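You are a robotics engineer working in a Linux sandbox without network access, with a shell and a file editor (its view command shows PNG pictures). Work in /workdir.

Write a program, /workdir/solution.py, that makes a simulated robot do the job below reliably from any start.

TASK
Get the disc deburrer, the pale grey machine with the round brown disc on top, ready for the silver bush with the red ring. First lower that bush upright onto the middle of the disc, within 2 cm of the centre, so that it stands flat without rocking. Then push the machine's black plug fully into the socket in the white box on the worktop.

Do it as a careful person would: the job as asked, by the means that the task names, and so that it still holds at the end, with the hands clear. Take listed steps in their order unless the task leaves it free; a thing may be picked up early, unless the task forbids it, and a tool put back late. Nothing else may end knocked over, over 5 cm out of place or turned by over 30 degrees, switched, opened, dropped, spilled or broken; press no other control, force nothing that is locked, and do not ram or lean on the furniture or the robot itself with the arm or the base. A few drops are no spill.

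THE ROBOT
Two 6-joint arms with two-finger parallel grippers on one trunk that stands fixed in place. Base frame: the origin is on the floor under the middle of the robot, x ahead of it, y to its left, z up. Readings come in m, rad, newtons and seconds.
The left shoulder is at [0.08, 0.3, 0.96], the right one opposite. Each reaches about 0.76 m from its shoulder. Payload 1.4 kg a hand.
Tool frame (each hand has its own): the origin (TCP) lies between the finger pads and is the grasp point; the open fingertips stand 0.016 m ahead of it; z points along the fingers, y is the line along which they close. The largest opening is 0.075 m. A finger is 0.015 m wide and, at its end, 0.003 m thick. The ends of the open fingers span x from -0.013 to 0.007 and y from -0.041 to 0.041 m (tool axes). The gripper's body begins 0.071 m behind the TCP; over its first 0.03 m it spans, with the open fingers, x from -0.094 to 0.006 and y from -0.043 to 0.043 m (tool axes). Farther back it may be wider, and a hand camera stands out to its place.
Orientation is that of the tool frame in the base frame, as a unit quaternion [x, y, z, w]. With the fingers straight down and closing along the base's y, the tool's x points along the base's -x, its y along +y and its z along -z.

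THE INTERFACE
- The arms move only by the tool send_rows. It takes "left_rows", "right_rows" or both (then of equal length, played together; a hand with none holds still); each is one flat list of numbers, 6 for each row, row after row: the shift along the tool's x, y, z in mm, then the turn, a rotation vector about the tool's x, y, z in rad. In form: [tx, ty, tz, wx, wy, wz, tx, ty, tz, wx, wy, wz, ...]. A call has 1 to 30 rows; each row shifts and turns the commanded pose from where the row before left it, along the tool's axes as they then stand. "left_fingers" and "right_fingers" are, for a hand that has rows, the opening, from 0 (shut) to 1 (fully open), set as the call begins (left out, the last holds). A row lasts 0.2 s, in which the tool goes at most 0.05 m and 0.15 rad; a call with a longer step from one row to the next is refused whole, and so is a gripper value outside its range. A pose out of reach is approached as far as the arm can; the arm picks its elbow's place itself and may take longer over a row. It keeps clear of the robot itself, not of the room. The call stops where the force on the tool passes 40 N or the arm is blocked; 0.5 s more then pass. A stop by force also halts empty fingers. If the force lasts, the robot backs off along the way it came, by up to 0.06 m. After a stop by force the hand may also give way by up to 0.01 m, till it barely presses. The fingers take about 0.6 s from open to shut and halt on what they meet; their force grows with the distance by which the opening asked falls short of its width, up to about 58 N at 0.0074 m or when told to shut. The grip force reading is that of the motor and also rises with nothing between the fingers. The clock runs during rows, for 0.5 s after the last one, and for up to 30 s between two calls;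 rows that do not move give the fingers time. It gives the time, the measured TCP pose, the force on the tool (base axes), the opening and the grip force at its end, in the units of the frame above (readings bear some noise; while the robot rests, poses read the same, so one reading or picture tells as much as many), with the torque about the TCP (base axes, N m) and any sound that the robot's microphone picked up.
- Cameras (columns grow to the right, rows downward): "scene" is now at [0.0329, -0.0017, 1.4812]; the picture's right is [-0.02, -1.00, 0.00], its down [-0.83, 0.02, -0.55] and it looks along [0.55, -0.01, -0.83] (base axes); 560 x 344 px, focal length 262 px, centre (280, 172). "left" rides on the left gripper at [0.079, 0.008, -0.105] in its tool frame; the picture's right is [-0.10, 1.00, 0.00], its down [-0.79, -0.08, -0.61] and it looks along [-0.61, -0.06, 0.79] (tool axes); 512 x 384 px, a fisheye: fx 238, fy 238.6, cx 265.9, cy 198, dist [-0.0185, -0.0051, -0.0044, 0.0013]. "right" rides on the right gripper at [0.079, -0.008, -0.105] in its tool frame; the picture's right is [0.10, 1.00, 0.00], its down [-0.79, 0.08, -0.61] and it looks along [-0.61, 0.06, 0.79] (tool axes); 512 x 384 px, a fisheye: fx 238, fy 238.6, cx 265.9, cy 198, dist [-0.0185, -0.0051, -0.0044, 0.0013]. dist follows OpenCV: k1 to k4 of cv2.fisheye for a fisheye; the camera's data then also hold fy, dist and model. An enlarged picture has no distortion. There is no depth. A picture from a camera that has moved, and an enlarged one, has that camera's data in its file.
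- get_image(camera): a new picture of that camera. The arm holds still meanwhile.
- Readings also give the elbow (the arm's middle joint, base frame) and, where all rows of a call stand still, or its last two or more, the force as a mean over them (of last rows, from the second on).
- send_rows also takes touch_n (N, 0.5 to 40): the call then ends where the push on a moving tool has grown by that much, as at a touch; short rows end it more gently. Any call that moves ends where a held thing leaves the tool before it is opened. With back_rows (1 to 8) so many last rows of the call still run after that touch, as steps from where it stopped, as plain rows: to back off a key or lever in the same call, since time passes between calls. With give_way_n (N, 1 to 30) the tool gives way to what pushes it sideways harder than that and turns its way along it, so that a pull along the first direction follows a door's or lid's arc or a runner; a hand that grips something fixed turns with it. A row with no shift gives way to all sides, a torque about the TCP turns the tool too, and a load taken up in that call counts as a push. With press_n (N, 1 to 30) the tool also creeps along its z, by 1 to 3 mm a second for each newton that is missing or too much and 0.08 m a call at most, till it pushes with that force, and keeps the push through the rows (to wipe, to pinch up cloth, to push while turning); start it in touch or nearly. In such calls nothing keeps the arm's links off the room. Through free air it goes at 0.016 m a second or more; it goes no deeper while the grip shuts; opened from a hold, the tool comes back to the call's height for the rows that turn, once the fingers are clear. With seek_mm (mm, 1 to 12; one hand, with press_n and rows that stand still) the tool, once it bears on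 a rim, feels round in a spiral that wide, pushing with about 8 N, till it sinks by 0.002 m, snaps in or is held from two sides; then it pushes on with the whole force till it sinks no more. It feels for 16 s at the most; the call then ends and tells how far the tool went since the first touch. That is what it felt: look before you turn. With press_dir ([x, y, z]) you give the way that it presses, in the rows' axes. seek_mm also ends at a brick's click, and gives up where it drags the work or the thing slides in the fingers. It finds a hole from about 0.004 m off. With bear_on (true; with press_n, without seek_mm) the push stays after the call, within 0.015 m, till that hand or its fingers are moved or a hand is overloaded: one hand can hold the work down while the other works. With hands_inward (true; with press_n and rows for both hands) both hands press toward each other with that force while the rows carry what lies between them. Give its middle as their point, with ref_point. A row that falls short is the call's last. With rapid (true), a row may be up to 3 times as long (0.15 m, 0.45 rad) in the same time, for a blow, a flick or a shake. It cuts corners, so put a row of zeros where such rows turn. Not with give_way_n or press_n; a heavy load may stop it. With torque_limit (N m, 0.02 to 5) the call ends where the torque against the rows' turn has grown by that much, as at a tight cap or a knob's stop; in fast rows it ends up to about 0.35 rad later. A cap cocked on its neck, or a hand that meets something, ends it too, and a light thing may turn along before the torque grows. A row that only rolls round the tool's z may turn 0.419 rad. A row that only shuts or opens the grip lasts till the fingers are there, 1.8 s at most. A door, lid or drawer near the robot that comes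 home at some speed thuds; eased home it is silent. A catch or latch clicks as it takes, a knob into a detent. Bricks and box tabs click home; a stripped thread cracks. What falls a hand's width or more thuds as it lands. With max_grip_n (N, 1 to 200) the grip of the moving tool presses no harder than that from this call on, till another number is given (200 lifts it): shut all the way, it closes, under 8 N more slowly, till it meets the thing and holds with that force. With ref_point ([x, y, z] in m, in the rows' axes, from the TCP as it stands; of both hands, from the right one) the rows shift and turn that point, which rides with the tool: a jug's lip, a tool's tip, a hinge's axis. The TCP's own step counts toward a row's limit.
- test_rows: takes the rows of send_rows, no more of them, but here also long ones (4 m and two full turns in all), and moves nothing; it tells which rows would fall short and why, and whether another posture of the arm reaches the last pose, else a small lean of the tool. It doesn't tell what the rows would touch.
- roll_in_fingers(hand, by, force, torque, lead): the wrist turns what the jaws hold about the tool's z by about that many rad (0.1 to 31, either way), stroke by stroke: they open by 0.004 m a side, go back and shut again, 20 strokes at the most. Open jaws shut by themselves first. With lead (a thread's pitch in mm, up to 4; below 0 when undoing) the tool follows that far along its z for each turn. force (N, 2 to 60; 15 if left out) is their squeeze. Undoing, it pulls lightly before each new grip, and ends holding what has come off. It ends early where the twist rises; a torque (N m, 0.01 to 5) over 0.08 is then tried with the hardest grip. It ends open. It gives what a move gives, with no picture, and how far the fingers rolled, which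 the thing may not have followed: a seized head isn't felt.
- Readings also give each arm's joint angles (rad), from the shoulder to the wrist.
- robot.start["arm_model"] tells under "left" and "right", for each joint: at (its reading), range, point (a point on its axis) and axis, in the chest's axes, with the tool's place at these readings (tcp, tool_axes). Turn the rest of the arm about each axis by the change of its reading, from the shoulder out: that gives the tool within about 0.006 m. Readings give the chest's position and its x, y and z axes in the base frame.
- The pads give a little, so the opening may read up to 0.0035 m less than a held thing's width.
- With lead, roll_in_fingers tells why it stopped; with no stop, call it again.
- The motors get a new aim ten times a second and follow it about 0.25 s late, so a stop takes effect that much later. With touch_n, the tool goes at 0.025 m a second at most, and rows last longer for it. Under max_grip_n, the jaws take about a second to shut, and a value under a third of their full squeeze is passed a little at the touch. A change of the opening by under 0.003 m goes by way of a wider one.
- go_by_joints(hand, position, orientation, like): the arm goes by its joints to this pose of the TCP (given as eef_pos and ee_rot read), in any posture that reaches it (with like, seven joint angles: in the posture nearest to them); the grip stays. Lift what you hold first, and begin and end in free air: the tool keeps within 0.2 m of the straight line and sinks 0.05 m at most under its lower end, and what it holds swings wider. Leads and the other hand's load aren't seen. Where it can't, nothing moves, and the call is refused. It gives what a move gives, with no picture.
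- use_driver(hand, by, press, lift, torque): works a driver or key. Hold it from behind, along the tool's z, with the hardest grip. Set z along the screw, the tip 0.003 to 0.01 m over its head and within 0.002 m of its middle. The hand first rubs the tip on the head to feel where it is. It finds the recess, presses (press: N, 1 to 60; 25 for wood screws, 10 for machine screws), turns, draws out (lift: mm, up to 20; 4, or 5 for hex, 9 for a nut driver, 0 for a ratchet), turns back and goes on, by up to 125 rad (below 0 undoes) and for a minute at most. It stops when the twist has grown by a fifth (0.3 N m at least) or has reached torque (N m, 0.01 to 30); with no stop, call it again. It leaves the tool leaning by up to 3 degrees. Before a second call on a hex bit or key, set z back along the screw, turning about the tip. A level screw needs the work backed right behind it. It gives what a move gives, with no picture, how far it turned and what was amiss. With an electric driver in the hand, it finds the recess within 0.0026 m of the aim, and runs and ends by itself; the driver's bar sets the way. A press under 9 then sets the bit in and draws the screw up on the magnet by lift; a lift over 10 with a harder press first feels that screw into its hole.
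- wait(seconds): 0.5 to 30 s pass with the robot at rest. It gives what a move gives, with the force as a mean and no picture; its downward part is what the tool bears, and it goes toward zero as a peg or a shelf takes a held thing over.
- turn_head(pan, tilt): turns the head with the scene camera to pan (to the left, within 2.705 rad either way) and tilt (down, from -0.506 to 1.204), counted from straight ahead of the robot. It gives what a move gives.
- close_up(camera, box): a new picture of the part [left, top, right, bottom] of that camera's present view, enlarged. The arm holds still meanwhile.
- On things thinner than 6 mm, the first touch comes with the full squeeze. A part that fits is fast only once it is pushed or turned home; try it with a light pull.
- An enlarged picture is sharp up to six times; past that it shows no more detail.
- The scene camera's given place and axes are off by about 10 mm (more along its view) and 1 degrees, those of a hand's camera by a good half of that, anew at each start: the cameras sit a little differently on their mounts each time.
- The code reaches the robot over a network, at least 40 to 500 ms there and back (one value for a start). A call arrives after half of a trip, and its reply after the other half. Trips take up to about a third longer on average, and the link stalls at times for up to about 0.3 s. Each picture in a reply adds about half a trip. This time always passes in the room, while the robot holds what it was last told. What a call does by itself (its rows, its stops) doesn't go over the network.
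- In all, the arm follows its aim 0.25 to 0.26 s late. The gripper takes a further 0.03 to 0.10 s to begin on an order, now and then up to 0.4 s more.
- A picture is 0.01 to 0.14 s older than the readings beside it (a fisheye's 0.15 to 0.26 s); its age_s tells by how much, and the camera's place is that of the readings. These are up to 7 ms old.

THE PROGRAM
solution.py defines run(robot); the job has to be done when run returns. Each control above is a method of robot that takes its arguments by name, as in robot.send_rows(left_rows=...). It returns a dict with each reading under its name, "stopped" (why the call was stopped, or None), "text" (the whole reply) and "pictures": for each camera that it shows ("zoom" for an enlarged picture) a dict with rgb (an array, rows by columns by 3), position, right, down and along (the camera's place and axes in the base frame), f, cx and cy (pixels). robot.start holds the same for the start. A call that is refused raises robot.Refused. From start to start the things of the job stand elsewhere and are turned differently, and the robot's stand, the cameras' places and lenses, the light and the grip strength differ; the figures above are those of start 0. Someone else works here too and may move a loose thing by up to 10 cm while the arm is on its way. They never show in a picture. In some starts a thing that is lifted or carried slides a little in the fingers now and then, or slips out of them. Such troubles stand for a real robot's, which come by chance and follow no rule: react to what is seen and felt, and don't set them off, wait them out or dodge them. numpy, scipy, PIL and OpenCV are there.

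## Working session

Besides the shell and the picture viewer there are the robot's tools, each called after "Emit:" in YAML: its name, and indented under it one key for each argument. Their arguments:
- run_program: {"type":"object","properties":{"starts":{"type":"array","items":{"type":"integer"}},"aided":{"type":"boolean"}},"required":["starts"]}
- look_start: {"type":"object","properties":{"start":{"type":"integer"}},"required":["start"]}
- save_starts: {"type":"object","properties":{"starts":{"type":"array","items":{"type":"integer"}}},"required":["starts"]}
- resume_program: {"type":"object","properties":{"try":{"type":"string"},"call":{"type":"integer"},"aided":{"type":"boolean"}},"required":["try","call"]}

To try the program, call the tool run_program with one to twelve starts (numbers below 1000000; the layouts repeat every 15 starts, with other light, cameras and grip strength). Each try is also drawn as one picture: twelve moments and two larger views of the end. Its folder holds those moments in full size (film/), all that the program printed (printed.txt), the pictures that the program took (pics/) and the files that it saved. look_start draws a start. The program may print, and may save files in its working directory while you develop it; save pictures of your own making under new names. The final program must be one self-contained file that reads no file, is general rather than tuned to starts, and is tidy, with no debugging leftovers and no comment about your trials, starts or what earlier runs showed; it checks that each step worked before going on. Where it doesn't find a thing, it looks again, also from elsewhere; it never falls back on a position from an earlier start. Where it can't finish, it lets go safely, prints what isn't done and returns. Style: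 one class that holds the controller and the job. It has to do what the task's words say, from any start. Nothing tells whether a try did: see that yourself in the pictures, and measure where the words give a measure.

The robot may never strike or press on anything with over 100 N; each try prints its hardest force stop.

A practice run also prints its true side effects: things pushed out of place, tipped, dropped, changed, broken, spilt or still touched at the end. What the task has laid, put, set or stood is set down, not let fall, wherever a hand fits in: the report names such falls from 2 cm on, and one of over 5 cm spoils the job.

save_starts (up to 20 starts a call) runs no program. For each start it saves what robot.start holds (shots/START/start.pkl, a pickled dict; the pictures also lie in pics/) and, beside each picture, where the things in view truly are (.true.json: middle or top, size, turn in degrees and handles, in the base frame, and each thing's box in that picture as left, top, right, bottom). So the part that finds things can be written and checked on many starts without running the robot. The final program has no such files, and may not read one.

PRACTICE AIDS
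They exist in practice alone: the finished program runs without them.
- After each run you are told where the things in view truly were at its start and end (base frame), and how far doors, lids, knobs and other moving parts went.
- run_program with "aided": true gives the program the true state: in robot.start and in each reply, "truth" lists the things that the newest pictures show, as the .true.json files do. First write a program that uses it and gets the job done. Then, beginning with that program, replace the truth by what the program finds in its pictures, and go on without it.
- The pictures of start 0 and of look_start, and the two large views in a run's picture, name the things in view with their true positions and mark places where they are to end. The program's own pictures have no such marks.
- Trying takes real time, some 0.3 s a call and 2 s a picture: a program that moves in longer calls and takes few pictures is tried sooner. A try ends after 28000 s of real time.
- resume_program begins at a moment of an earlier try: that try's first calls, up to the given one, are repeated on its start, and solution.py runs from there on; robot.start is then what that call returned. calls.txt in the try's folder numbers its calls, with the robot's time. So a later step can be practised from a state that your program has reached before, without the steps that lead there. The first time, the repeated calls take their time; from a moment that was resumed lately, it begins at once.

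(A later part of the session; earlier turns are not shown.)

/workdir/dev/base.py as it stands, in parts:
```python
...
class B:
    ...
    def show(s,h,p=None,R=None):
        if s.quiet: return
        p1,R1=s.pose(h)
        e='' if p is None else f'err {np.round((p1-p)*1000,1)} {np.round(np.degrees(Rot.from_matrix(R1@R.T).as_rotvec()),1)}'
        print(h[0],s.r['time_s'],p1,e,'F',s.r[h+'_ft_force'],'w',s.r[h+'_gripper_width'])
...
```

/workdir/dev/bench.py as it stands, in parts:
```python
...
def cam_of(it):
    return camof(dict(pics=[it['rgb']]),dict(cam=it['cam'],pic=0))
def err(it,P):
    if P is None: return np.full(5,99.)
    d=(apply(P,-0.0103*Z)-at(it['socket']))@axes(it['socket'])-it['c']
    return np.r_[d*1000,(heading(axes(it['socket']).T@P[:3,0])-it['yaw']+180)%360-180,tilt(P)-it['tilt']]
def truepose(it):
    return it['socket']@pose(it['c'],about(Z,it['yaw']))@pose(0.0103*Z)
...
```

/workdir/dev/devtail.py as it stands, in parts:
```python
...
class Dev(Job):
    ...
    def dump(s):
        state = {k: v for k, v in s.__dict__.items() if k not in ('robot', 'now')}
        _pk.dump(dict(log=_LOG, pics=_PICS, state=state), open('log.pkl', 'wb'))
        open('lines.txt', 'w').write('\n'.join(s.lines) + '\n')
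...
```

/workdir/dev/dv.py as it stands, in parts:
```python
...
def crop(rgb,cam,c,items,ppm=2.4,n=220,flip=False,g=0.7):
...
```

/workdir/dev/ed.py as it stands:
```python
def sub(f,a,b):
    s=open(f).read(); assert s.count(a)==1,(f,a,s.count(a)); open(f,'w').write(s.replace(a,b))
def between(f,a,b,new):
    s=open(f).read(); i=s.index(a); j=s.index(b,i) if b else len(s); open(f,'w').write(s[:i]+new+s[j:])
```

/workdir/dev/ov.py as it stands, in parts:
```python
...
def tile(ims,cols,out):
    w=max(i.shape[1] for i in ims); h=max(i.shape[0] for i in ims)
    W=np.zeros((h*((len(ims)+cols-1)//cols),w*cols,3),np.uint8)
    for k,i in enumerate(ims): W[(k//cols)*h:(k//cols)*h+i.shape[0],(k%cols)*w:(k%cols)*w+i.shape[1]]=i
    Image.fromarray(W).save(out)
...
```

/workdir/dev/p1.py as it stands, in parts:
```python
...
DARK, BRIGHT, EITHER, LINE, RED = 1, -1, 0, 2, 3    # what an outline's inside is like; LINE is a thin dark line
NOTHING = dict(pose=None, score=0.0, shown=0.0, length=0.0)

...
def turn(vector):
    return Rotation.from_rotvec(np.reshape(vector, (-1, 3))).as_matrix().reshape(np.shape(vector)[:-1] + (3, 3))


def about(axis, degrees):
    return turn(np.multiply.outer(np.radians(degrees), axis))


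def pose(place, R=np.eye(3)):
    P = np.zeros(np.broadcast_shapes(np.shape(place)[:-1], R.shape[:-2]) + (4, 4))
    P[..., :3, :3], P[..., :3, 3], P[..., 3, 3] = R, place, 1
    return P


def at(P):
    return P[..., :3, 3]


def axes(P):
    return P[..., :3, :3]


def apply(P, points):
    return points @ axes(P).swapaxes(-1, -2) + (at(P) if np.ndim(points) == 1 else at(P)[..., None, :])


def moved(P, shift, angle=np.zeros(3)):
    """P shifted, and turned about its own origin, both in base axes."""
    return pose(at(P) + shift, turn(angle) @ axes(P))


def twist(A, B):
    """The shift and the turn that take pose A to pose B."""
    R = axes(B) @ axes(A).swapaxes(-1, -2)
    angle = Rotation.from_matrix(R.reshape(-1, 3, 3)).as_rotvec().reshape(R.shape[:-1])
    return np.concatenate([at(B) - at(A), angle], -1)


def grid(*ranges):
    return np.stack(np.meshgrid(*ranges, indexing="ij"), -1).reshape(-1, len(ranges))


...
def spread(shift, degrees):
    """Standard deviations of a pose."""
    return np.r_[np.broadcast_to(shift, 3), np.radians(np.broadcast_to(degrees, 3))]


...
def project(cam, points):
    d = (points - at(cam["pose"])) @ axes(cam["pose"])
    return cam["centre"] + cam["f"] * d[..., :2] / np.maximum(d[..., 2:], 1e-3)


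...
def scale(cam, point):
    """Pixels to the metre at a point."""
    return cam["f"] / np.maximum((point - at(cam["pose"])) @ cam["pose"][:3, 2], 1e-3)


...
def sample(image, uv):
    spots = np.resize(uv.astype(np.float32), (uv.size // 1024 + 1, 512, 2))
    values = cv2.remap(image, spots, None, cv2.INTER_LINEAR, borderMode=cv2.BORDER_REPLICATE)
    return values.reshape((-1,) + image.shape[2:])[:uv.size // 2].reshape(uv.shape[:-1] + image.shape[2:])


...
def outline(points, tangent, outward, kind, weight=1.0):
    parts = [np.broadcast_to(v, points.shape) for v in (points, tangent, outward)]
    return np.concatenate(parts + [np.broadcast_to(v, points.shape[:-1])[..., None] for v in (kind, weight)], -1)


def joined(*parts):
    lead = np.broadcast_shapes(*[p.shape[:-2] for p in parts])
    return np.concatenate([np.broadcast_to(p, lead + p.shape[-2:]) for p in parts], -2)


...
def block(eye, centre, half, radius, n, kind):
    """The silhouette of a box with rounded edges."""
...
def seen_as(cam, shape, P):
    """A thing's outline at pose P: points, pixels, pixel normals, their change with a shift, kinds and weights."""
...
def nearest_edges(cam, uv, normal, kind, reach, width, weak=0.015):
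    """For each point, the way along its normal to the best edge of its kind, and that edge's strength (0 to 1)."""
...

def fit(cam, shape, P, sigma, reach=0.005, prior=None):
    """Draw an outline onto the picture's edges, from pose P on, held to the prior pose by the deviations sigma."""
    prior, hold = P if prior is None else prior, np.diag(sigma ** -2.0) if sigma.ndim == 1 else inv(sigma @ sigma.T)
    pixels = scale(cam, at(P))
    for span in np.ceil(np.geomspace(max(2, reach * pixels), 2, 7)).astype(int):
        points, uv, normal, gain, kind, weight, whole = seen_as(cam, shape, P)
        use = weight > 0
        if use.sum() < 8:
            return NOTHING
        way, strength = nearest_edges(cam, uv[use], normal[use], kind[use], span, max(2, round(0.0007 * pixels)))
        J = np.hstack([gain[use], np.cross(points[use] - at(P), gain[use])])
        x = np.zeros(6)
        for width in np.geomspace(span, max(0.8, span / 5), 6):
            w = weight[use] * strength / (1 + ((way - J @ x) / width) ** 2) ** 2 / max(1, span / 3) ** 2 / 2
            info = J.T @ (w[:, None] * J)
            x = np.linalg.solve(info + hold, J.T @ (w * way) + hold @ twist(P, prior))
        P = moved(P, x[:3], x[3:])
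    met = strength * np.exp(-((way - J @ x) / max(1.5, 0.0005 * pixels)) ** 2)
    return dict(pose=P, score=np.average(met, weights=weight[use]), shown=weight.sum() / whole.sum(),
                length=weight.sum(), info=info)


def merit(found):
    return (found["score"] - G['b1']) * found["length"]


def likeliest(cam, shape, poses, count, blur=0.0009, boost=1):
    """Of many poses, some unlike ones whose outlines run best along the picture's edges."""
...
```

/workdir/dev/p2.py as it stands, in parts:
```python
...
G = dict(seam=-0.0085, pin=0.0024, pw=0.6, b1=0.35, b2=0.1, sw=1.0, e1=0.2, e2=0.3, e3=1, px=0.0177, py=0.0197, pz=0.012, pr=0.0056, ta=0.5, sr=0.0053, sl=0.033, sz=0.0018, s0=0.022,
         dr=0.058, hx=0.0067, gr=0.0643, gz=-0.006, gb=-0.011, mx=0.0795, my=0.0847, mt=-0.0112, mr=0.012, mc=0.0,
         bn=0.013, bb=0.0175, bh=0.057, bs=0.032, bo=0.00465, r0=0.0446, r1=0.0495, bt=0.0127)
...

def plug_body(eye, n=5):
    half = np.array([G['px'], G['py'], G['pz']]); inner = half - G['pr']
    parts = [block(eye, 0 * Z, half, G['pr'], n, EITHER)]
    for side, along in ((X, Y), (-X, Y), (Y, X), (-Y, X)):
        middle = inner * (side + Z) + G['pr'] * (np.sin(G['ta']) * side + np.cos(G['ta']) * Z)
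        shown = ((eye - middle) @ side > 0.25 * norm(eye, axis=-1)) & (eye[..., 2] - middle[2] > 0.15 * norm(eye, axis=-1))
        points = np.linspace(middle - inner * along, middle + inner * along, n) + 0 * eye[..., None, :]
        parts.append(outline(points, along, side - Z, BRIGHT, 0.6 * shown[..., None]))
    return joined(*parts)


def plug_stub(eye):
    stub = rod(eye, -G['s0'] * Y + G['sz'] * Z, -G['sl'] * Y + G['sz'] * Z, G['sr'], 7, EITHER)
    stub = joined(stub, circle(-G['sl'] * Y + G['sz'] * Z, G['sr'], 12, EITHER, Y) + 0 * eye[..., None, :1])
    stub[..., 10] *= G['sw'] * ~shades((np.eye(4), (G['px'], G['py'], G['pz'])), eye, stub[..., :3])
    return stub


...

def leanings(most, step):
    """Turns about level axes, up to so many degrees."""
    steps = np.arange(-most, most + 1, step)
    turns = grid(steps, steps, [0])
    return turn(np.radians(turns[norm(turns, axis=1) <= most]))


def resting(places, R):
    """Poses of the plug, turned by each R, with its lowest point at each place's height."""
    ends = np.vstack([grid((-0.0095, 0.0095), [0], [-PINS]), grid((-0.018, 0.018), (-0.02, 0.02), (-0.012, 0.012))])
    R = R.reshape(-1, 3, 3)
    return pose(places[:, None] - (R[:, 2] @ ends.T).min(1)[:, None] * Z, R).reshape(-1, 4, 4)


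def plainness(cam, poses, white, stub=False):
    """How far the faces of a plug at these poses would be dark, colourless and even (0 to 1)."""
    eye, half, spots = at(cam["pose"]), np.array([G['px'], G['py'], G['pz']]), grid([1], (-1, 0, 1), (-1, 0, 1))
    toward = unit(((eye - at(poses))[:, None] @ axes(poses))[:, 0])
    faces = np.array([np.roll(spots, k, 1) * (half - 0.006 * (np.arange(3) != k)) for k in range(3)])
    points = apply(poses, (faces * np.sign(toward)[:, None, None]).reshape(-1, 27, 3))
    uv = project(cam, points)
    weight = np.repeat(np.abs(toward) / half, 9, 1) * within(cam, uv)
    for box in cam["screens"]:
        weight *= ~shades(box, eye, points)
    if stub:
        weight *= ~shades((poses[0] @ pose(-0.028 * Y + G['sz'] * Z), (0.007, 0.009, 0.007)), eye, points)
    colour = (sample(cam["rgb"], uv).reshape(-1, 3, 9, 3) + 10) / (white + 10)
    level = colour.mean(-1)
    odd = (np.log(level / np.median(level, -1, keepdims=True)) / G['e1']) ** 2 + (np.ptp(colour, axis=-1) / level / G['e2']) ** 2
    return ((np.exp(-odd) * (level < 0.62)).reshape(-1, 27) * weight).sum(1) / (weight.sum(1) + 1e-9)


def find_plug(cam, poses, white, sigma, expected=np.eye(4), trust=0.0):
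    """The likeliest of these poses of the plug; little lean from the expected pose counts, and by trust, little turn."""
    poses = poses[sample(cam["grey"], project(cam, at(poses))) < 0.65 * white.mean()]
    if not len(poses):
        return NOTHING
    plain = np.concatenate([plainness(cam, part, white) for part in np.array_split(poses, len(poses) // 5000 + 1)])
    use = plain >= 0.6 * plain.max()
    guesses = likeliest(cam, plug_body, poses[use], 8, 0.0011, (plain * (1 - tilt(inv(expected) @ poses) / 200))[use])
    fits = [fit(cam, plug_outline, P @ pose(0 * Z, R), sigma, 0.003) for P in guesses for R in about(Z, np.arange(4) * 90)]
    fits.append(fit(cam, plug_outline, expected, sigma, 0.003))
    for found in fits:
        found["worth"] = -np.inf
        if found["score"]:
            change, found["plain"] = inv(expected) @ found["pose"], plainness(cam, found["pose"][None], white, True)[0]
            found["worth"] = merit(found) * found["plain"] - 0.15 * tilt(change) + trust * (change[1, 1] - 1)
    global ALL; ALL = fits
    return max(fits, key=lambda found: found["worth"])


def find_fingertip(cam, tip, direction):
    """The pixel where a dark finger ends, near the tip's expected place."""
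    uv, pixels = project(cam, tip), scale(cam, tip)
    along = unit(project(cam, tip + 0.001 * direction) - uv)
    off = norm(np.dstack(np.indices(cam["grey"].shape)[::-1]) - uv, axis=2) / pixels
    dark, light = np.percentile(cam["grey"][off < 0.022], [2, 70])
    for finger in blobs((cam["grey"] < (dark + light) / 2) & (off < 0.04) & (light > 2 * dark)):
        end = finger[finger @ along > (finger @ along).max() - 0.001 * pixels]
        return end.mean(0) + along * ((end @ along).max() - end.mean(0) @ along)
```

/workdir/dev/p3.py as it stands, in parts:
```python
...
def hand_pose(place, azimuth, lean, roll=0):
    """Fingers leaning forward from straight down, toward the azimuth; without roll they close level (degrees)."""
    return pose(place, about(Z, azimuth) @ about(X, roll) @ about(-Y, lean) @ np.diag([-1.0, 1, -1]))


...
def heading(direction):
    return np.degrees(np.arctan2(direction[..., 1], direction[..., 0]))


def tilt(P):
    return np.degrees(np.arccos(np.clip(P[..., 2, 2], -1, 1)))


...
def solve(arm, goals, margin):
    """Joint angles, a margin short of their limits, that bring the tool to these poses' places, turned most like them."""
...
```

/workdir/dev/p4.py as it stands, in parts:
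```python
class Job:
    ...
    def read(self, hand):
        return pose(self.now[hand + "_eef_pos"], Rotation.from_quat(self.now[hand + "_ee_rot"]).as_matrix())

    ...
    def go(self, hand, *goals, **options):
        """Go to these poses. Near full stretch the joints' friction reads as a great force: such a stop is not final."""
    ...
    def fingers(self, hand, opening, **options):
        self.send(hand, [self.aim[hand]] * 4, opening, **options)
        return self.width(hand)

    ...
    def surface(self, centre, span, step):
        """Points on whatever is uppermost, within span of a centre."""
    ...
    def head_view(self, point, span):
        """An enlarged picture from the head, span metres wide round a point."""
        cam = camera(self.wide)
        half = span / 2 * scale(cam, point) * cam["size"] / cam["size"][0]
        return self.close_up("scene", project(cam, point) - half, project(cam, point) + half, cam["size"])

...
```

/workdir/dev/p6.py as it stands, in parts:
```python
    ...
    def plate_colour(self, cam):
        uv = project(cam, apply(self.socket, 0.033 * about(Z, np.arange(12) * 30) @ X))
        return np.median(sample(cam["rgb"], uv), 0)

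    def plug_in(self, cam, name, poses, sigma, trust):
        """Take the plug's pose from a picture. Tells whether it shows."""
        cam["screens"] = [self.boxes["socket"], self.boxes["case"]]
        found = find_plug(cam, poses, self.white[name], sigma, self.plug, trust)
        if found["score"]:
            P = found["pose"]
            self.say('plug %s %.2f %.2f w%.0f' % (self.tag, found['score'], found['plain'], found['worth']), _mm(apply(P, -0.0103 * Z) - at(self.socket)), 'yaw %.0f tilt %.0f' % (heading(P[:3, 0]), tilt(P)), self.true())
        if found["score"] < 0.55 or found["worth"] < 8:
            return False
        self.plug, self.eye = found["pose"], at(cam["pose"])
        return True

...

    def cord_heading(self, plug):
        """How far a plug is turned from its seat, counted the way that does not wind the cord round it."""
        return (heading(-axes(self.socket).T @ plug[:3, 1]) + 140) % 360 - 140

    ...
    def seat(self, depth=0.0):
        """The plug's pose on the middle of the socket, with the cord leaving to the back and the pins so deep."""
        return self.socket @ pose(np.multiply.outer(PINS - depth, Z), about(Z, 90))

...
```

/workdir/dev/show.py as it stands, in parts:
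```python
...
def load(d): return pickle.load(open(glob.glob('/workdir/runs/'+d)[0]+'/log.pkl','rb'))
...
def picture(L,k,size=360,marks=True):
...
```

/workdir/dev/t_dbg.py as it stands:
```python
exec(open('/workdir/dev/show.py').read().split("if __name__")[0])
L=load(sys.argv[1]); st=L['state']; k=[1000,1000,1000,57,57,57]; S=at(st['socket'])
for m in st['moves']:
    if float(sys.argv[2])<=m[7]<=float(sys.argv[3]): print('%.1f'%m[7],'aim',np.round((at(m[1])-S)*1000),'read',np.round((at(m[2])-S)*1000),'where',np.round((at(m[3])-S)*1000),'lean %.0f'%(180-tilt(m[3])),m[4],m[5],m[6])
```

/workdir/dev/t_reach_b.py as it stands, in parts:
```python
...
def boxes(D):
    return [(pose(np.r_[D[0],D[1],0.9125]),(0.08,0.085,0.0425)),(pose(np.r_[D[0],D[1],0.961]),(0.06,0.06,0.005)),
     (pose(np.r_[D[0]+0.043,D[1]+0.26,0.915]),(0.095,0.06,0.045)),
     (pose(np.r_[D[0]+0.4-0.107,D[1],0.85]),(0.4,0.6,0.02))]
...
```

```bash
cd /workdir/dev; cat > t_x.py <<'E'
exec(open('/workdir/dev/bench.py').read().rsplit("if __name__",1)[0])
D=pickle.load(open('bench.pkl','rb')); ims=[]
for i in map(int,sys.argv[1:]):
    it=D[i]; cam=cam_of(it); poses,white,sigma,exp,trust=it['args']
    f=fit(cam,plug_outline,truepose(it),spread(0.002,5),0.003); o=it['out']
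    pl=plainness(cam,f['pose'][None],white,True)[0]
    print(i,it['tag'],'chosen %.2f len %.0f plain %.2f'%(o['score'],o['length'],o['plain']),'| oracle %.2f len %.0f plain %.2f'%(f['score'],f['length'],pl),np.round(err(it,f['pose'])),'exp',np.round(err(it,exp)))
    ims+=[crop(it['rgb'],cam,at(f['pose']),[(plug_outline,P,c)],3.2,270,it['rgb'].shape[0]!=344) for P,c in ((o['pose'],(255,0,255)),(f['pose'],(0,255,0)))]
tile(ims,4,'t.png')
E
python3 t_x.py 151 152 193 200 130 44 190 117
```

```text
151 head chosen 0.69 len 87 plain 0.77 | oracle 0.74 len 79 plain 0.85 [ 0.  0. -0.  2.  1.] exp [ -5. -31.   8.  -0.  -2.]
152 head2 chosen 0.54 len 87 plain 0.74 | oracle 0.71 len 78 plain 0.84 [-0.  0. -0.  2.  0.] exp [-36.   7.  39.  -4.   6.]
193 pushed chosen 0.81 len 45 plain 0.87 | oracle 0.54 len 70 plain 0.67 [ 0. -1. -1. -3.  0.] exp [ 0.  0. -1.  0. -0.]
200 lifted chosen 0.65 len 85 plain 0.84 | oracle 0.83 len 71 plain 0.61 [-0. -2.  0. -1. -0.] exp [-2. -1.  0.  1.  2.]
130 head chosen 0.69 len 96 plain 0.87 | oracle 0.73 len 100 plain 0.86 [-2.  1. -1.  0.  5.] exp [-36.   3.   8.  -3.  -1.]
44 head2 chosen 0.61 len 81 plain 0.80 | oracle 0.59 len 82 plain 0.87 [-1.  0. -1.  1.  1.] exp [-17.   6.  16.  -2.   7.]
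190 lifted chosen 0.59 len 87 plain 0.84 | oracle 0.50 len 82 plain 0.45 [-1. -1. -0. -1.  0.] exp [-1. -5. -1.  0. -0.]
117 hover chosen 0.64 len 89 plain 0.71 | oracle 0.39 len 87 plain 0.46 [ 1. -1.  1. -3.  4.] exp [-6.  2.  3. -1.  5.]
```

View /workdir/dev/t.png

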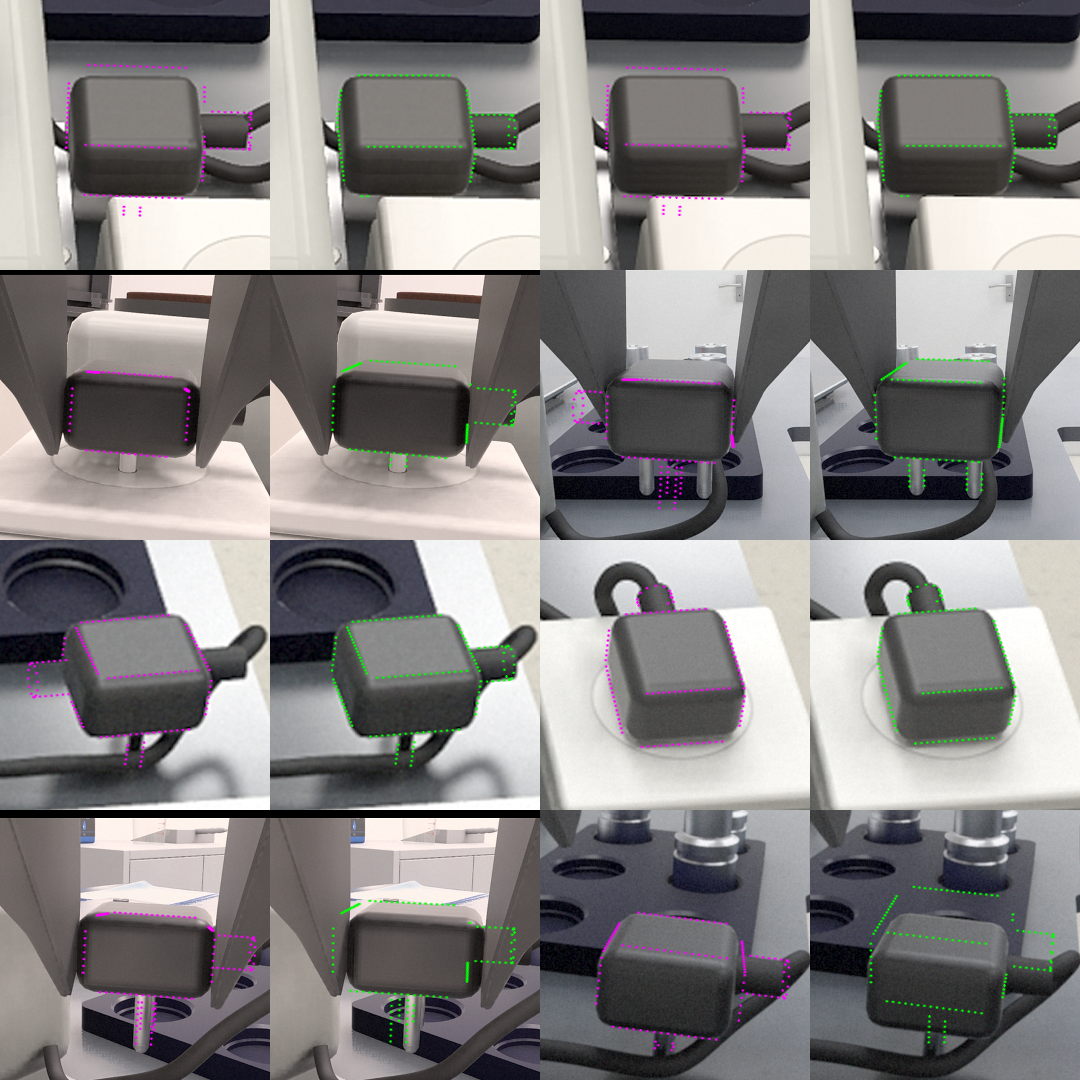

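```bash
cd /workdir/dev; cp p1.py p2.py p6.py old/; python3 - <<'E'
exec(open('ed.py').read())
between('p1.py','def fit(cam','def merit','''def fit(cam, shape, P, sigma, reach=0.005, prior=None, swell=0.00005):
    """Draw an outline onto the picture's edges, from pose P on, held to the prior pose by the deviations sigma.
    Light and blur may make the whole outline swell or shrink by about so much."""
    prior, hold = P if prior is None else prior, np.diag(np.full(7, swell ** -2.0))
    hold[:6, :6] = np.diag(sigma ** -2.0) if sigma.ndim == 1 else inv(sigma @ sigma.T)
    pixels, swollen = scale(cam, at(P)), 0.0
    for span in np.ceil(np.geomspace(max(2, reach * pixels), 2, 7)).astype(int):
        points, uv, normal, gain, kind, weight, whole = seen_as(cam, shape, P)
        use, outer = weight > 0, pixels * (kind == EITHER)[:, None]
        if use.sum() < 8:
            return NOTHING
        uv = uv + swollen * outer * normal
        way, strength = nearest_edges(cam, uv[use], normal[use], kind[use], span, max(2, round(0.0007 * pixels)))
        J, x = np.hstack([gain, np.cross(points - at(P), gain), outer])[use], np.zeros(7)
        for width in np.geomspace(span, max(0.8, span / 5), 6):
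            w = weight[use] * strength / (1 + ((way - J @ x) / width) ** 2) ** 2 / max(1, span / 3) ** 2 / 2
            info = J.T @ (w[:, None] * J)
            x = np.linalg.solve(info + hold, J.T @ (w * way) + hold @ np.r_[twist(P, prior), -swollen])
        P, swollen = moved(P, x[:3], x[3:6]), swollen + x[6]
    met = strength * np.exp(-((way - J @ x) / max(1.5, 0.0005 * pixels)) ** 2)
    return dict(pose=P, score=np.average(met, weights=weight[use]), shown=weight.sum() / whole.sum(),
                length=weight.sum(), info=info[:6, :6], swollen=swollen)


''')
between('p2.py','def find_plug','def find_fingertip','''def plug_guesses(cam, poses, white, count, turns=(0, 90, 180, 270)):
    """Of many poses of the plug, the few that suit the picture best, each with the cord leaving to several sides."""
    poses = poses[sample(cam["grey"], project(cam, at(poses))) < 0.65 * white.mean()]
    if not len(poses):
        return []
    plain = np.concatenate([plainness(cam, part, white) for part in np.array_split(poses, len(poses) // 5000 + 1)])
    use = plain >= 0.6 * plain.max()
    return [P @ pose(0 * Z, about(Z, k)) for P in likeliest(cam, plug_body, poses[use], count, 0.0011, plain[use]) for k in turns]


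def find_plug(cam, guesses, white, sigma, expected, trust):
    """The best fit from these guesses. Nearness to the expected pose counts by trust, and so does little lean from it."""
    fits = []
    for P in guesses + [expected]:
        near = trust and norm(twist(expected, P) / spread(0.016, 40)) < 1
        found = dict(fit(cam, plug_outline, P, sigma, 0.003, expected if near else P, G['swell']), worth=-np.inf)
        if found["score"]:
            change, found["plain"] = twist(expected, found["pose"]), plainness(cam, found["pose"][None], white, True)[0]
            found["worth"] = (merit(found) * found["plain"] - 0.15 * tilt(inv(expected) @ found["pose"])
                              + trust * (np.exp(-norm(change / spread(0.012, 25)) ** 2) - 1))
        fits.append(found)
    global ALL; ALL = fits
    return max(fits, key=lambda found: found["worth"])


''')
sub('p2.py',"G = dict(","G = dict(swell=0.0004, fa=2, ")
sub('p2.py',"weight = np.repeat(np.abs(toward) / half, 9, 1)","weight = np.repeat(np.abs(toward) ** G['fa'] / half, 9, 1)")
between('p6.py','    def plug_in(self','    def cord_heading','''    def plug_in(self, cam, name, groups, sigma, trust, **options):
        """Take the plug's pose from a picture, trying each group of poses. Tells whether it shows."""
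        cam["screens"] = [self.boxes["socket"], self.boxes["case"]] + cam["screens"]
        guesses = sum((plug_guesses(cam, poses, self.white[name], 4, **options) for poses in groups), [])
        found = find_plug(cam, guesses, self.white[name], sigma, self.plug, trust)
        if found["score"]:
            P = found["pose"]
            self.say('plug %s %.2f %.2f w%.0f' % (self.tag, found['score'], found['plain'], found['worth']), _mm(apply(P, -0.0103 * Z) - at(self.socket)), 'yaw %.0f tilt %.0f' % (heading(P[:3, 0]), tilt(P)), self.true())
        if found["score"] < 0.55 or found["worth"] < 8:
            return False
        self.plug, self.eye = found["pose"], at(cam["pose"])
        return True

    def plug_poses(self, span, step, leans):
        """Poses near the plug's last one: on the worktop with each range of lean, on the socket's box, and in the socket."""
        places, turns = self.surface(at(self.plug), span, step), about(Z, np.arange(0, 180, 15))
        low, plate = places[places[:, 2] < self.table + 0.001], places[np.abs(places[:, 2] - self.socket[2, 3]) < 0.001]
        groups = [resting(low, leanings(*lean)[:, None] @ turns) for lean in leans]
        return groups + [resting(plate, leanings(*leans[0])[:, None] @ turns), self.seat(np.arange(0, 0.02, 0.002))]

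    def plug_from_head(self):
        """Search all that the cord reaches, with the hand aside."""
        self.go("right", hand_pose(at(self.socket) + [-0.08, -0.15, 0.12], 45, 45))
        self.tag = 'aside'
        self.socket_bearings(0.05)
        centre, sigma = at(self.socket) + [0.07, 0, 0], spread((0.005, 0.005, 0.001), 8)
        cam = self.head_view(centre, 0.3)
        self.white["scene"] = self.plate_colour(cam)
        for leans in ([(0, 0)], [(0, 45), (50, 100)]):
            self.tag = 'head'
            self.plug = pose(centre)
            if self.plug_in(cam, "scene", self.plug_poses(0.11, 0.004, leans), sigma, 0):
                self.tag = 'head2'
                if self.plug_in(self.head_view(at(self.plug), 0.15), "scene", self.plug_poses(0.03, 0.003, [(0, 0), (10, 45), (50, 100)]), sigma, 0):
                    return
        raise RuntimeError("the plug is not to be seen")

    def plug_at_hand(self, span):
        """Look for the plug near its last place."""
        self.socket_bearings()
        cam = self.hand_view("right", at(self.plug), 0.035 + span)
        offsets = np.arange(-0.008, 0.009, 0.002)
        groups = [moved(self.plug, grid(offsets, offsets, [0]))] + self.plug_poses(span, 0.004, [(0, 45)])
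        return self.plug_in(cam, "right", groups, spread((0.002, 0.002, 0.0015), 6), 6)

    def plug_in_fingers(self, span, degrees, trust):
        """Find how the plug lies in the fingers. Gripped flat on two faces, it can only swing."""
        here, held, width = self.where("right"), self.plug_held, self.width("right")
        k = np.argmax(np.abs(held[1, :2]))
        flat = abs(width - 2 * (G['px'], G['py'])[k]) < 0.0009
        swings = np.radians(np.arange(-degrees, degrees + 1, 5 if flat else 10))
        others, offsets = [0] if flat else swings, np.arange(-span, span + 0.001, 0.003)
        held = moved(held, -held[1, 3] * Y, flat * np.cross(held[:3, k], Y) * np.sign(held[1, k]))
        poses = moved(held, grid(offsets, [-0.002, 0, 0.002], offsets)[:, None], grid(others, swings, others))
        sigma = np.kron(np.eye(2), axes(here)) * spread(span / 4 + 0.001, (0.7, 4, 0.7) if flat else 5)
        self.plug = here @ held
        cam = self.hand_view("right", at(self.plug) - 0.005 * Z, 0.045)
        cam["screens"] = [(here @ pose([-0.015, side * (width / 2 + 0.006), -0.012]), (0.021, 0.006, 0.027)) for side in (1, -1)][:G['fs']]
        if not self.plug_in(cam, "right", [here @ poses.reshape(-1, 4, 4)] * 1, sigma, trust, turns=[0]):
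            return False
        self.say('held', _mm(twist(self.plug_held, inv(here) @ self.plug)), self.width('right'))
        self.plug_held = inv(here) @ self.plug
        return True

''')
sub('p2.py',"G = dict(","G = dict(fs=2, ")
between('p2.py','def leanings','def resting','''def leanings(least, most):
    """Turns about level axes, within this range of degrees."""
    steps = np.arange(-105, 106, 15) * (1 + least / 150)
    turns = grid(steps, steps, [0])
    return turn(np.radians(turns[(least <= norm(turns, axis=1)) & (norm(turns, axis=1) <= most)]))


''')
E
cat > t_b.py <<'E'
exec(open('/workdir/dev/bench.py').read().rsplit("if __name__",1)[0])
exec(open('/workdir/dev/p4.py').read()+open('/workdir/dev/p5.py').read()+open('/workdir/dev/p6.py').read())
def _mm(t): return t
D=pickle.load(open('bench.pkl','rb'))
class J(Job):
    tag=''
    def __init__(s,it):
        s.it=it; s.socket,s.boxes,s.table,s.machine=it['socket'],it['boxes'],it['table'],it['machine']; s.plug=it['args'][3]
        s.white=dict(right=it['args'][1],scene=it['args'][1])
    def say(s,*a,**k): pass
    def true(s): return ''
    def where(s,h): return s.it['hand']
    def width(s,h): return s.it['width']
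    def socket_bearings(s,*a): pass
    def hand_view(s,*a): c=cam_of(s.it); c['screens']=[]; return c
def one(i):
    it=D[i]; j=J(it); t=it['tag']; sigma=spread((0.005,0.005,0.001),8); t0=time.time()
    if t=='head':
        centre=at(j.socket)+[0.07,0,0]
        for leans in ([(0, 0)], [(0, 45), (50, 100)]):
            j.plug=pose(centre); ok=j.plug_in(j.hand_view(),'scene',j.plug_poses(0.11,0.004,leans),sigma,0)
            if ok: break
    elif t=='head2':
        j.plug=pose(at(truepose(it))+[0.002,0,0]); ok=j.plug_in(j.hand_view(),'scene',j.plug_poses(0.03,0.003,[(0, 0), (10, 45), (50, 100)]),sigma,0)
    elif t in('hover','low'): ok=j.plug_at_hand(0.024 if t=='hover' else 0.008)
    else:
        j.plug_held=inv(it['hand'])@j.plug; ok=j.plug_in_fingers(*dict(lifted=(0.009,30,3),over=(0.006,20,5)).get(t,(0.003,10,5)))
    f=max(ALL,key=lambda f:f['worth'])
    return i,ok,err(it,f['pose']),f['score'],f['worth'],f.get('swollen',0),time.time()-t0,f['pose']
def bench(tags,show=True):
    from multiprocessing import Pool
    ks=[i for i,it in enumerate(D) if it['tag'] in tags and (it['tag'][:4]=='head' or norm(err(it,it['args'][3])[:3])<15) and not (it['run']=='046_start0' and it['pic']>8)]
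    with Pool(2) as p: R=p.map(one,ks,1)
    for tag in tags:
        r=[x for x in R if D[x[0]]['tag']==tag]
        if not r: continue
        E=np.array([x[2] for x in r]); O=np.array([err(D[x[0]],D[x[0]]['out']['pose']) for x in r])
        print('%-7s n%d ok%d'%(tag,len(r),sum(x[1] for x in r)),'p80',np.round(np.percentile(np.abs(E),80,0),1),'old',np.round(np.percentile(np.abs(O),80,0),1),'swell %.2f t %.1f'%(1000*np.median([x[5] for x in r]),np.mean([x[6] for x in r])))
        for x in r:
            if show and (not x[1] or norm(x[2][:3])>7 or abs(x[2][3])>10): print('   ',x[0],D[x[0]]['run'],x[1],np.round(x[2]),'tilt',D[x[0]]['tilt'],'%.2f w%.0f'%x[3:5])
    pickle.dump(R,open('bench_out.pkl','wb'))
if __name__=='__main__':
    for a in sys.argv[2:]: k,v=a.split('='); G[k]=eval(v)
    bench(sys.argv[1].split(','),len(sys.argv)<3)
E
export OMP_NUM_THREADS=1; time python3 t_b.py hover,low,lifted,over,aim,pushed
```

```text
hover   n30 ok27 p80 [3.  1.3 1.4 1.3 2.4] old [2.7 2.5 1.  2.7 3.8] swell -0.01 t 1.2
    34 024_start13 False [-10.   0.  -6.  12.  -2.] tilt 9 0.45 w2
    117 039_start13 True [-9. -1. -3. -0.  1.] tilt 1 0.76 w25
    178 046_start1 False [-6.  4.  3. -1.  2.] tilt 12 0.54 w1
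    182 046_start1 False [-6.  3.  2. -4. -1.] tilt 12 0.64 w2
low     n10 ok7 p80 [2.6 2.6 0.8 4.6 2.5] old [4.1 2.7 1.  5.  5.4] swell -0.01 t 0.8
    111 034_start3 False [ 0. -2.  1. -4.  6.] tilt 0 0.52 w-0
    118 039_start13 True [ -2.  -0.   0. 179.   0.] tilt 1 0.76 w23
    174 046_start1 False [-2. -0.  0.  4.  1.] tilt 0 0.83 w1
    217 046_start9 False [ 3. -6.  5.  3.  1.] tilt 3 0.46 w1
lifted  n19 ok18 p80 [1.8 3.  1.3 1.5 3.1] old [4.3 2.6 1.4 2.1 3.6] swell -0.06 t 0.7
    21 024_start13 True [ 6. -1.  8.  2.  2.] tilt 35 0.87 w27
    124 039_start3 False [-0. -1. -0. -1.  3.] tilt 5 0.75 w-0
over    n10 ok7 p80 [5.8 3.2 1.9 0.9 2.8] old [2.7 2.1 2.3 1.9 2.6] swell 0.04 t 0.2
    15 024_start13 False [12. -2. -3. -0.  2.] tilt 4 0.37 w0
    125 039_start3 False [ 6.  0. -1.  0.  0.] tilt 2 0.50 w6
    134 041_start13 False [-1.  3.  1. -0.  2.] tilt 12 0.52 w6
    191 046_start2 True [-1.  8. -4.  0. -5.] tilt 8 0.79 w22
aim     n12 ok12 p80 [5.5 1.1 0.8 1.  1. ] old [5.7 1.1 1.1 0.8 0.9] swell 0.02 t 0.2
    27 024_start13 True [ 7.  1. -0. -0.  0.] tilt 1 0.73 w19
    29 024_start13 True [ 8.  1. -1. -0.  1.] tilt 0 0.68 w16
pushed  n12 ok12 p80 [6.1 0.8 1.3 1.1 1. ] old [6.2 1.5 1.5 1.1 0.8] swell 0.00 t 0.1
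    24 024_start13 True [ 7.  0. -1. -0. -0.] tilt 1 0.70 w17
    28 024_start13 True [ 8. -0. -1.  0. -1.] tilt 2 0.71 w18
    30 024_start13 True [ 9. -0. -1.  1. -1.] tilt 1 0.73 w18
real	0m31.748s
user	1m1.561s
sys	0m0.730s
```

```bash
cd /workdir/dev; cat > t_v.py <<'E'
exec(open('/workdir/dev/bench.py').read().rsplit("if __name__",1)[0])
D=pickle.load(open('bench.pkl','rb')); R={x[0]:x for x in pickle.load(open('bench_out.pkl','rb'))}; ims=[]
for i in map(int,sys.argv[1:]):
    it=D[i]; cam=cam_of(it); P=R[i][7]
    im=crop(it['rgb'],cam,at(P),[(plug_outline,P,(255,0,255))],2.8,250,it['rgb'].shape[0]!=344).copy(); cv2.putText(im,str(i),(3,14),0,0.5,(255,255,0),2); ims.append(im)
tile(ims,5,'t.png')
E
python3 t_v.py 178 182 118 174 217 124 134 191 27 111
```

```text
(no output)
```

View /workdir/dev/t.png

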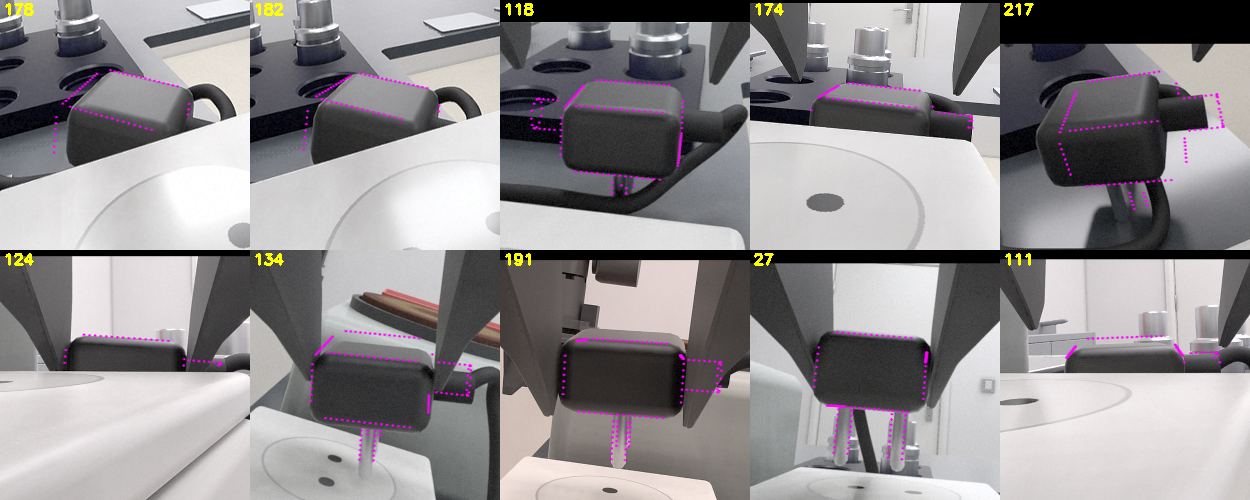

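```bash
cd /workdir/dev; python3 - <<'E'
exec(open('ed.py').read())
between('p2.py','def plug_body','def plug_stub','''def plug_body(eye, n=5):
    half = np.array([G['px'], G['py'], G['pz']]); inner = half - G['pr']
    rim, above = block(eye, 0 * Z, half, G['pr'], n, EITHER), (eye[..., 2] - half[2]) / norm(eye, axis=-1)
    rim[..., 9] = DARK * (rim[..., 8] < G['pol'])
    rim[..., 10] *= np.where((rim[..., 8] > 0.7) & (np.abs(above[..., None] - 0.1) < G['gra']), G['gw'], 1)
    parts = [rim]
    for side, along in ((X, Y), (-X, Y), (Y, X), (-Y, X)):
        middle = inner * (side + Z) + G['pr'] * (np.sin(G['ta']) * side + np.cos(G['ta']) * Z)
        shown = ((eye - middle) @ side > 0.25 * norm(eye, axis=-1)) & (above > G['ab'])
        points = np.linspace(middle - inner * along, middle + inner * along, n) + 0 * eye[..., None, :]
        parts.append(outline(points, along, side - Z, BRIGHT, G['cw'] * shown[..., None]))
    return joined(*parts)


''')
sub('p2.py',"G = dict(","G = dict(pol=-2, gra=0, gw=0.3, ab=0.15, cw=0.6, ")
sub('p1.py',"pixels * (kind == EITHER)[:, None]","pixels * np.isin(kind, (EITHER, DARK))[:, None]")
sub('t_b.py',"and not (it['run']=='046_start0' and it['pic']>8)]","and not (it['run']=='046_start0' and it['pic']>8) and i not in (34,117,118,15,21,124,111,174)]")
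sub('t_b.py',"""    for tag in tags:
""","""    if not show:
        E=np.array([x[2] for x in R]); print(sys.argv[2:],'ok %d/%d'%(sum(x[1] for x in R),len(R)),'mean',np.round(np.minimum(np.abs(E),10).mean(0),2),'score %.3f'%np.mean([x[3] for x in R]),'min worth',np.round(np.sort([x[4] for x in R])[:6])); return
    for tag in tags:
""")
E
export OMP_NUM_THREADS=1; T=hover,low,lifted,over,aim,pushed; for a in "pol=-2" "pol=0.5" "pol=0.5 gra=0.2" "pol=0.5 gra=0.2 ab=0" "pol=0.5 gra=0.2 ab=0 fs=0" "pol=0.5 gra=0.2 ab=0 swell=0.00005" "pol=0.5 gra=0.2 ab=0 swell=0.001" "pol=0.5 gra=0.2 ab=0 pw=1.2" "pol=0.5 gra=0.2 ab=0 fa=1"; do python3 t_b.py $T $a; done
```

```text
['pol=-2'] ok 80/85 mean [1.86 1.26 0.85 0.9  1.48] score 0.736 min worth [1. 1. 2. 6. 6. 8.]
['pol=0.5'] ok 77/85 mean [1.81 1.27 0.92 1.22 1.44] score 0.711 min worth [1. 1. 3. 6. 6. 7.]
['pol=0.5', 'gra=0.2'] ok 73/85 mean [1.83 1.31 0.86 1.34 1.42] score 0.705 min worth [1. 3. 4. 4. 6. 6.]
['pol=0.5', 'gra=0.2', 'ab=0'] ok 75/85 mean [1.88 1.25 0.84 1.33 1.3 ] score 0.706 min worth [1. 3. 4. 5. 6. 6.]
['pol=0.5', 'gra=0.2', 'ab=0', 'fs=0'] ok 72/85 mean [1.83 1.25 0.84 1.28 1.25] score 0.672 min worth [1. 3. 3. 4. 5. 6.]
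['pol=0.5', 'gra=0.2', 'ab=0', 'swell=0.00005'] ok 76/85 mean [1.85 1.29 0.89 1.35 1.32] score 0.702 min worth [0. 1. 4. 5. 6. 6.]
['pol=0.5', 'gra=0.2', 'ab=0', 'swell=0.001'] ok 75/85 mean [1.93 1.25 0.89 1.26 1.36] score 0.712 min worth [2. 4. 5. 5. 5. 6.]
['pol=0.5', 'gra=0.2', 'ab=0', 'pw=1.2'] ok 77/85 mean [1.73 1.26 0.9  1.17 1.31] score 0.704 min worth [1. 3. 5. 7. 7. 8.]
['pol=0.5', 'gra=0.2', 'ab=0', 'fa=1'] ok 73/85 mean [1.86 1.22 0.86 1.35 1.42] score 0.707 min worth [4. 4. 4. 5. 6. 6.]
```

```bash
cd /workdir/dev; cat > t_x.py <<'E'
exec(open('/workdir/dev/t_b.py').read().rsplit("if __name__",1)[0])
G.update(gra=0.2,ab=0,pw=1.0)
ims=[]
for i in map(int,sys.argv[1:]):
    it=D[i]; cam=cam_of(it); r=one(i); P0=truepose(it); white=it['args'][1]
    if it['tilt']>5: P0=pose(at(P0),axes(it['args'][3]))
    o=np.arange(-0.009,0.0091,0.003)
    F=[fit(cam,plug_outline,moved(P0,d@cam['pose'][:3,:2].T),spread(0.005,8),0.003,None,0.0004) for d in grid(o,o)]
    f=max(F,key=merit); print(i,'found',np.round(r[2]),'%.2f w%.0f'%r[3:5],'best',np.round(err(it,f['pose'])),'%.2f len %.0f plain %.2f'%(f['score'],f['length'],plainness(cam,f['pose'][None],white,True)[0]),'white',white,'plug',sample(cam['rgb'],project(cam,at(f['pose']))[None]), 'exp',np.round(err(it,it['args'][3])))
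    ims.append(crop(it['rgb'],cam,at(f['pose']),[(plug_outline,f['pose'],(0,255,0))],2.8,250,True))
tile(ims,5,'t.png')
E
python3 t_x.py 217 178 134 191 27; grep bearings ../runs/046_start9/lines.txt | cut -c1-100
```

```text
217 found [ 3. -7.  5. -3.  4.] 0.51 w4 best [-1.  1.  9.  1. -0.] 0.82 len 90 plain 0.54 white [188.17 184.83 182.9 ] plug [[31.23 30.38 30.66]] exp [-2.  0.  1.  2.  0.]
178 found [-6.  4.  3. -1.  2.] 0.54 w1 best [-2.  1. -0.  2.  3.] 0.82 len 40 plain 0.47 white [198.01 196.34 197.21] plug [[44.09 43.46 45.28]] exp [-6.  1.  3. -1.  1.]
134 found [-0.  3.  0. -0.  2.] 0.61 w11 best [ 0. -1. -1. -1. -0.] 0.75 len 91 plain 0.94 white [243.18 243.01 243.9 ] plug [[22.77 22.5  23.05]] exp [-2.  5.  9. -1.  2.]
191 found [-1. 10. -4.  0. -4.] 0.74 w19 best [-1. -1. -3.  3. -3.] 0.61 len 87 plain 0.83 white [254.16 236.63 227.11] plug [[24.4  21.21 21.35]] exp [-1.  8. -4.  1. -5.]
27 found [ 7.  1. -0. -0.  1.] 0.71 w22 best [ 1. -0. -1. -1.  1.] 0.70 len 83 plain 0.86 white [204.92 206.11 205.62] plug [[24.94 23.99 25.03]] exp [ 7. -2. -1. -0. -0.]
  10  11.1 bearings right True 0.67 1.00 [-16.2  -9.9  -0.1   3.6   1.5  -1.4]
  17  26.4 bearings right True 0.88 0.42 [-0.6  2.7 -0.6  0.6 -0.6 -0.3]
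  23  37.2 bearings right True 0.85 0.49 [ 0.9  2.3  7.2  0.2 -0.6  0. ]
  36  59.1 bearings right True 0.86 0.43 [-0.5 -2.1 -6.2 -0.5  0.3 -0.2]
  39  63.3 bearings right True 0.76 0.59 [-0.5  1.   1.4  0.4 -0.2  0.2]
```

View /workdir/dev/t.png

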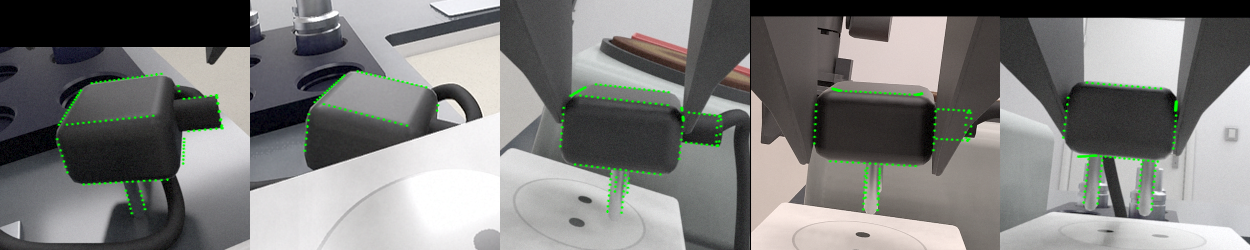

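```bash
cd /workdir/dev; cat > t_x.py <<'E'
exec(open('/workdir/dev/show.py').read().rsplit("if __name__",1)[0])
L=load('046_start9'); S=L['state']['socket']; k=np.array([1000]*3+[57.3]*3); ims=[]
for e in L['log']:
    if e['fn']=='find_socket' and e['tag'] in('hover','low'):
        o=e['out']; print(e['tag'],'twist',twist(o['pose'],S)*k,'sd',np.sqrt(np.diag(inv(o['info'])))*k,'eye',(at(e['cam']['pose'])-at(S))*1000,'prior',e['args'][1]*k)
        ims.append(picture(L,e['pic'],600))
tile(ims,2,'t.png')
E
python3 t_x.py; python3 t_dbg.py 046_start9 26 50
```

```text
hover twist [-0.09  3.79 -1.74  0.64 -0.72 -0.29] sd [0.13 0.2  0.32 0.46 0.55 0.37] eye [-10.01  12.21  72.42] prior [10.   17.77 15.95  3.18  3.2   3.39]
low twist [ 1.27  2.44  6.23  0.12 -0.55  0.04] sd [0.1  0.21 0.43 0.47 0.63 0.34] eye [-7.34 16.11 66.53] prior [6.6  6.18 6.35 1.62 1.77 1.59]
26.4 aim [128.  10.  49.] read [129.   9.  49.] where [114.  -6.  43.] lean 40 [0.11 1.01 0.55 0.87 1.73 0.3 ] [4.3, -0.3, 1.9] 0.065
31.6 aim [128.  10.  49.] read [129.   9.  49.] where [114.  -4.  42.] lean 40 [0.11 1.01 0.55 0.87 1.73 0.3 ] [-5.4, -0.4, -2.3] 0.068
34.0 aim [127.   5.  34.] read [127.   6.  38.] where [112.  -7.  32.] lean 37 [0.08 1.07 0.45 0.95 1.66 0.42] [-5.2, 1.3, -1.1] 0.068
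35.6 aim [128.   3.  27.] read [126.   4.  14.] where [110.  -9.   9.] lean 35 [0.07 1.07 0.54 0.9  1.66 0.43] [7.2, 1.2, 0.7] 0.068
37.2 aim [131.   2.  41.] read [131.   4.  40.] where [116.  -9.  34.] lean 38 [0.07 1.07 0.46 0.93 1.65 0.43] [11.6, 1.3, 2.4] 0.068
40.3 aim [128.   3.  16.] read [129.   5.  22.] where [115.  -6.  23.] lean 37 [0.07 1.1  0.46 0.94 1.65 0.43] [-6.7, -1.7, -0.6] 0.068
41.5 aim [127.   3.   4.] read [128.   4.   7.] where [113.  -7.   8.] lean 35 [0.07 1.11 0.48 0.92 1.65 0.42] [1.6, 0.9, 0.9] 0.068
42.7 aim [128.   6.  -4.] read [127.   6.  -2.] where [113.  -5.  -0.] lean 35 [0.07 1.12 0.5  0.9  1.66 0.42] [-4.0, -0.3, -1.3] 0.068
43.7 aim [130.   7.  -5.] read [130.   6.  -5.] where [115.  -5.  -3.] lean 35 [0.07 1.12 0.51 0.89 1.66 0.42] [-1.6, -1.2, -0.2] 0.068
44.7 aim [130.   8.  -3.] read [131.   6.   1.] where [116.  -4.   3.] lean 36 [0.07 1.12 0.49 0.9  1.66 0.42] [-5.7, -1.7, -1.1] 0.068
45.7 aim [128.   8.  -7.] read [129.   8.  -4.] where [115.  -3.  -2.] lean 35 [0.08 1.14 0.47 0.92 1.66 0.42] [5.1, 0.3, 1.9] 0.068
47.5 aim [128.   8.  -7.] read [127.   8.  -4.] where [112.  -2.  -2.] lean 34 [0.08 1.13 0.48 0.92 1.66 0.42] [-6.3, -0.8, -1.2] 0.0524
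49.1 aim [128.   8.  -7.] read [129.   9.  -2.] where [115.  -2.   0.] lean 35 [0.08 1.14 0.45 0.93 1.66 0.43] [-6.0, 0.1, -0.8] 0.0604
```

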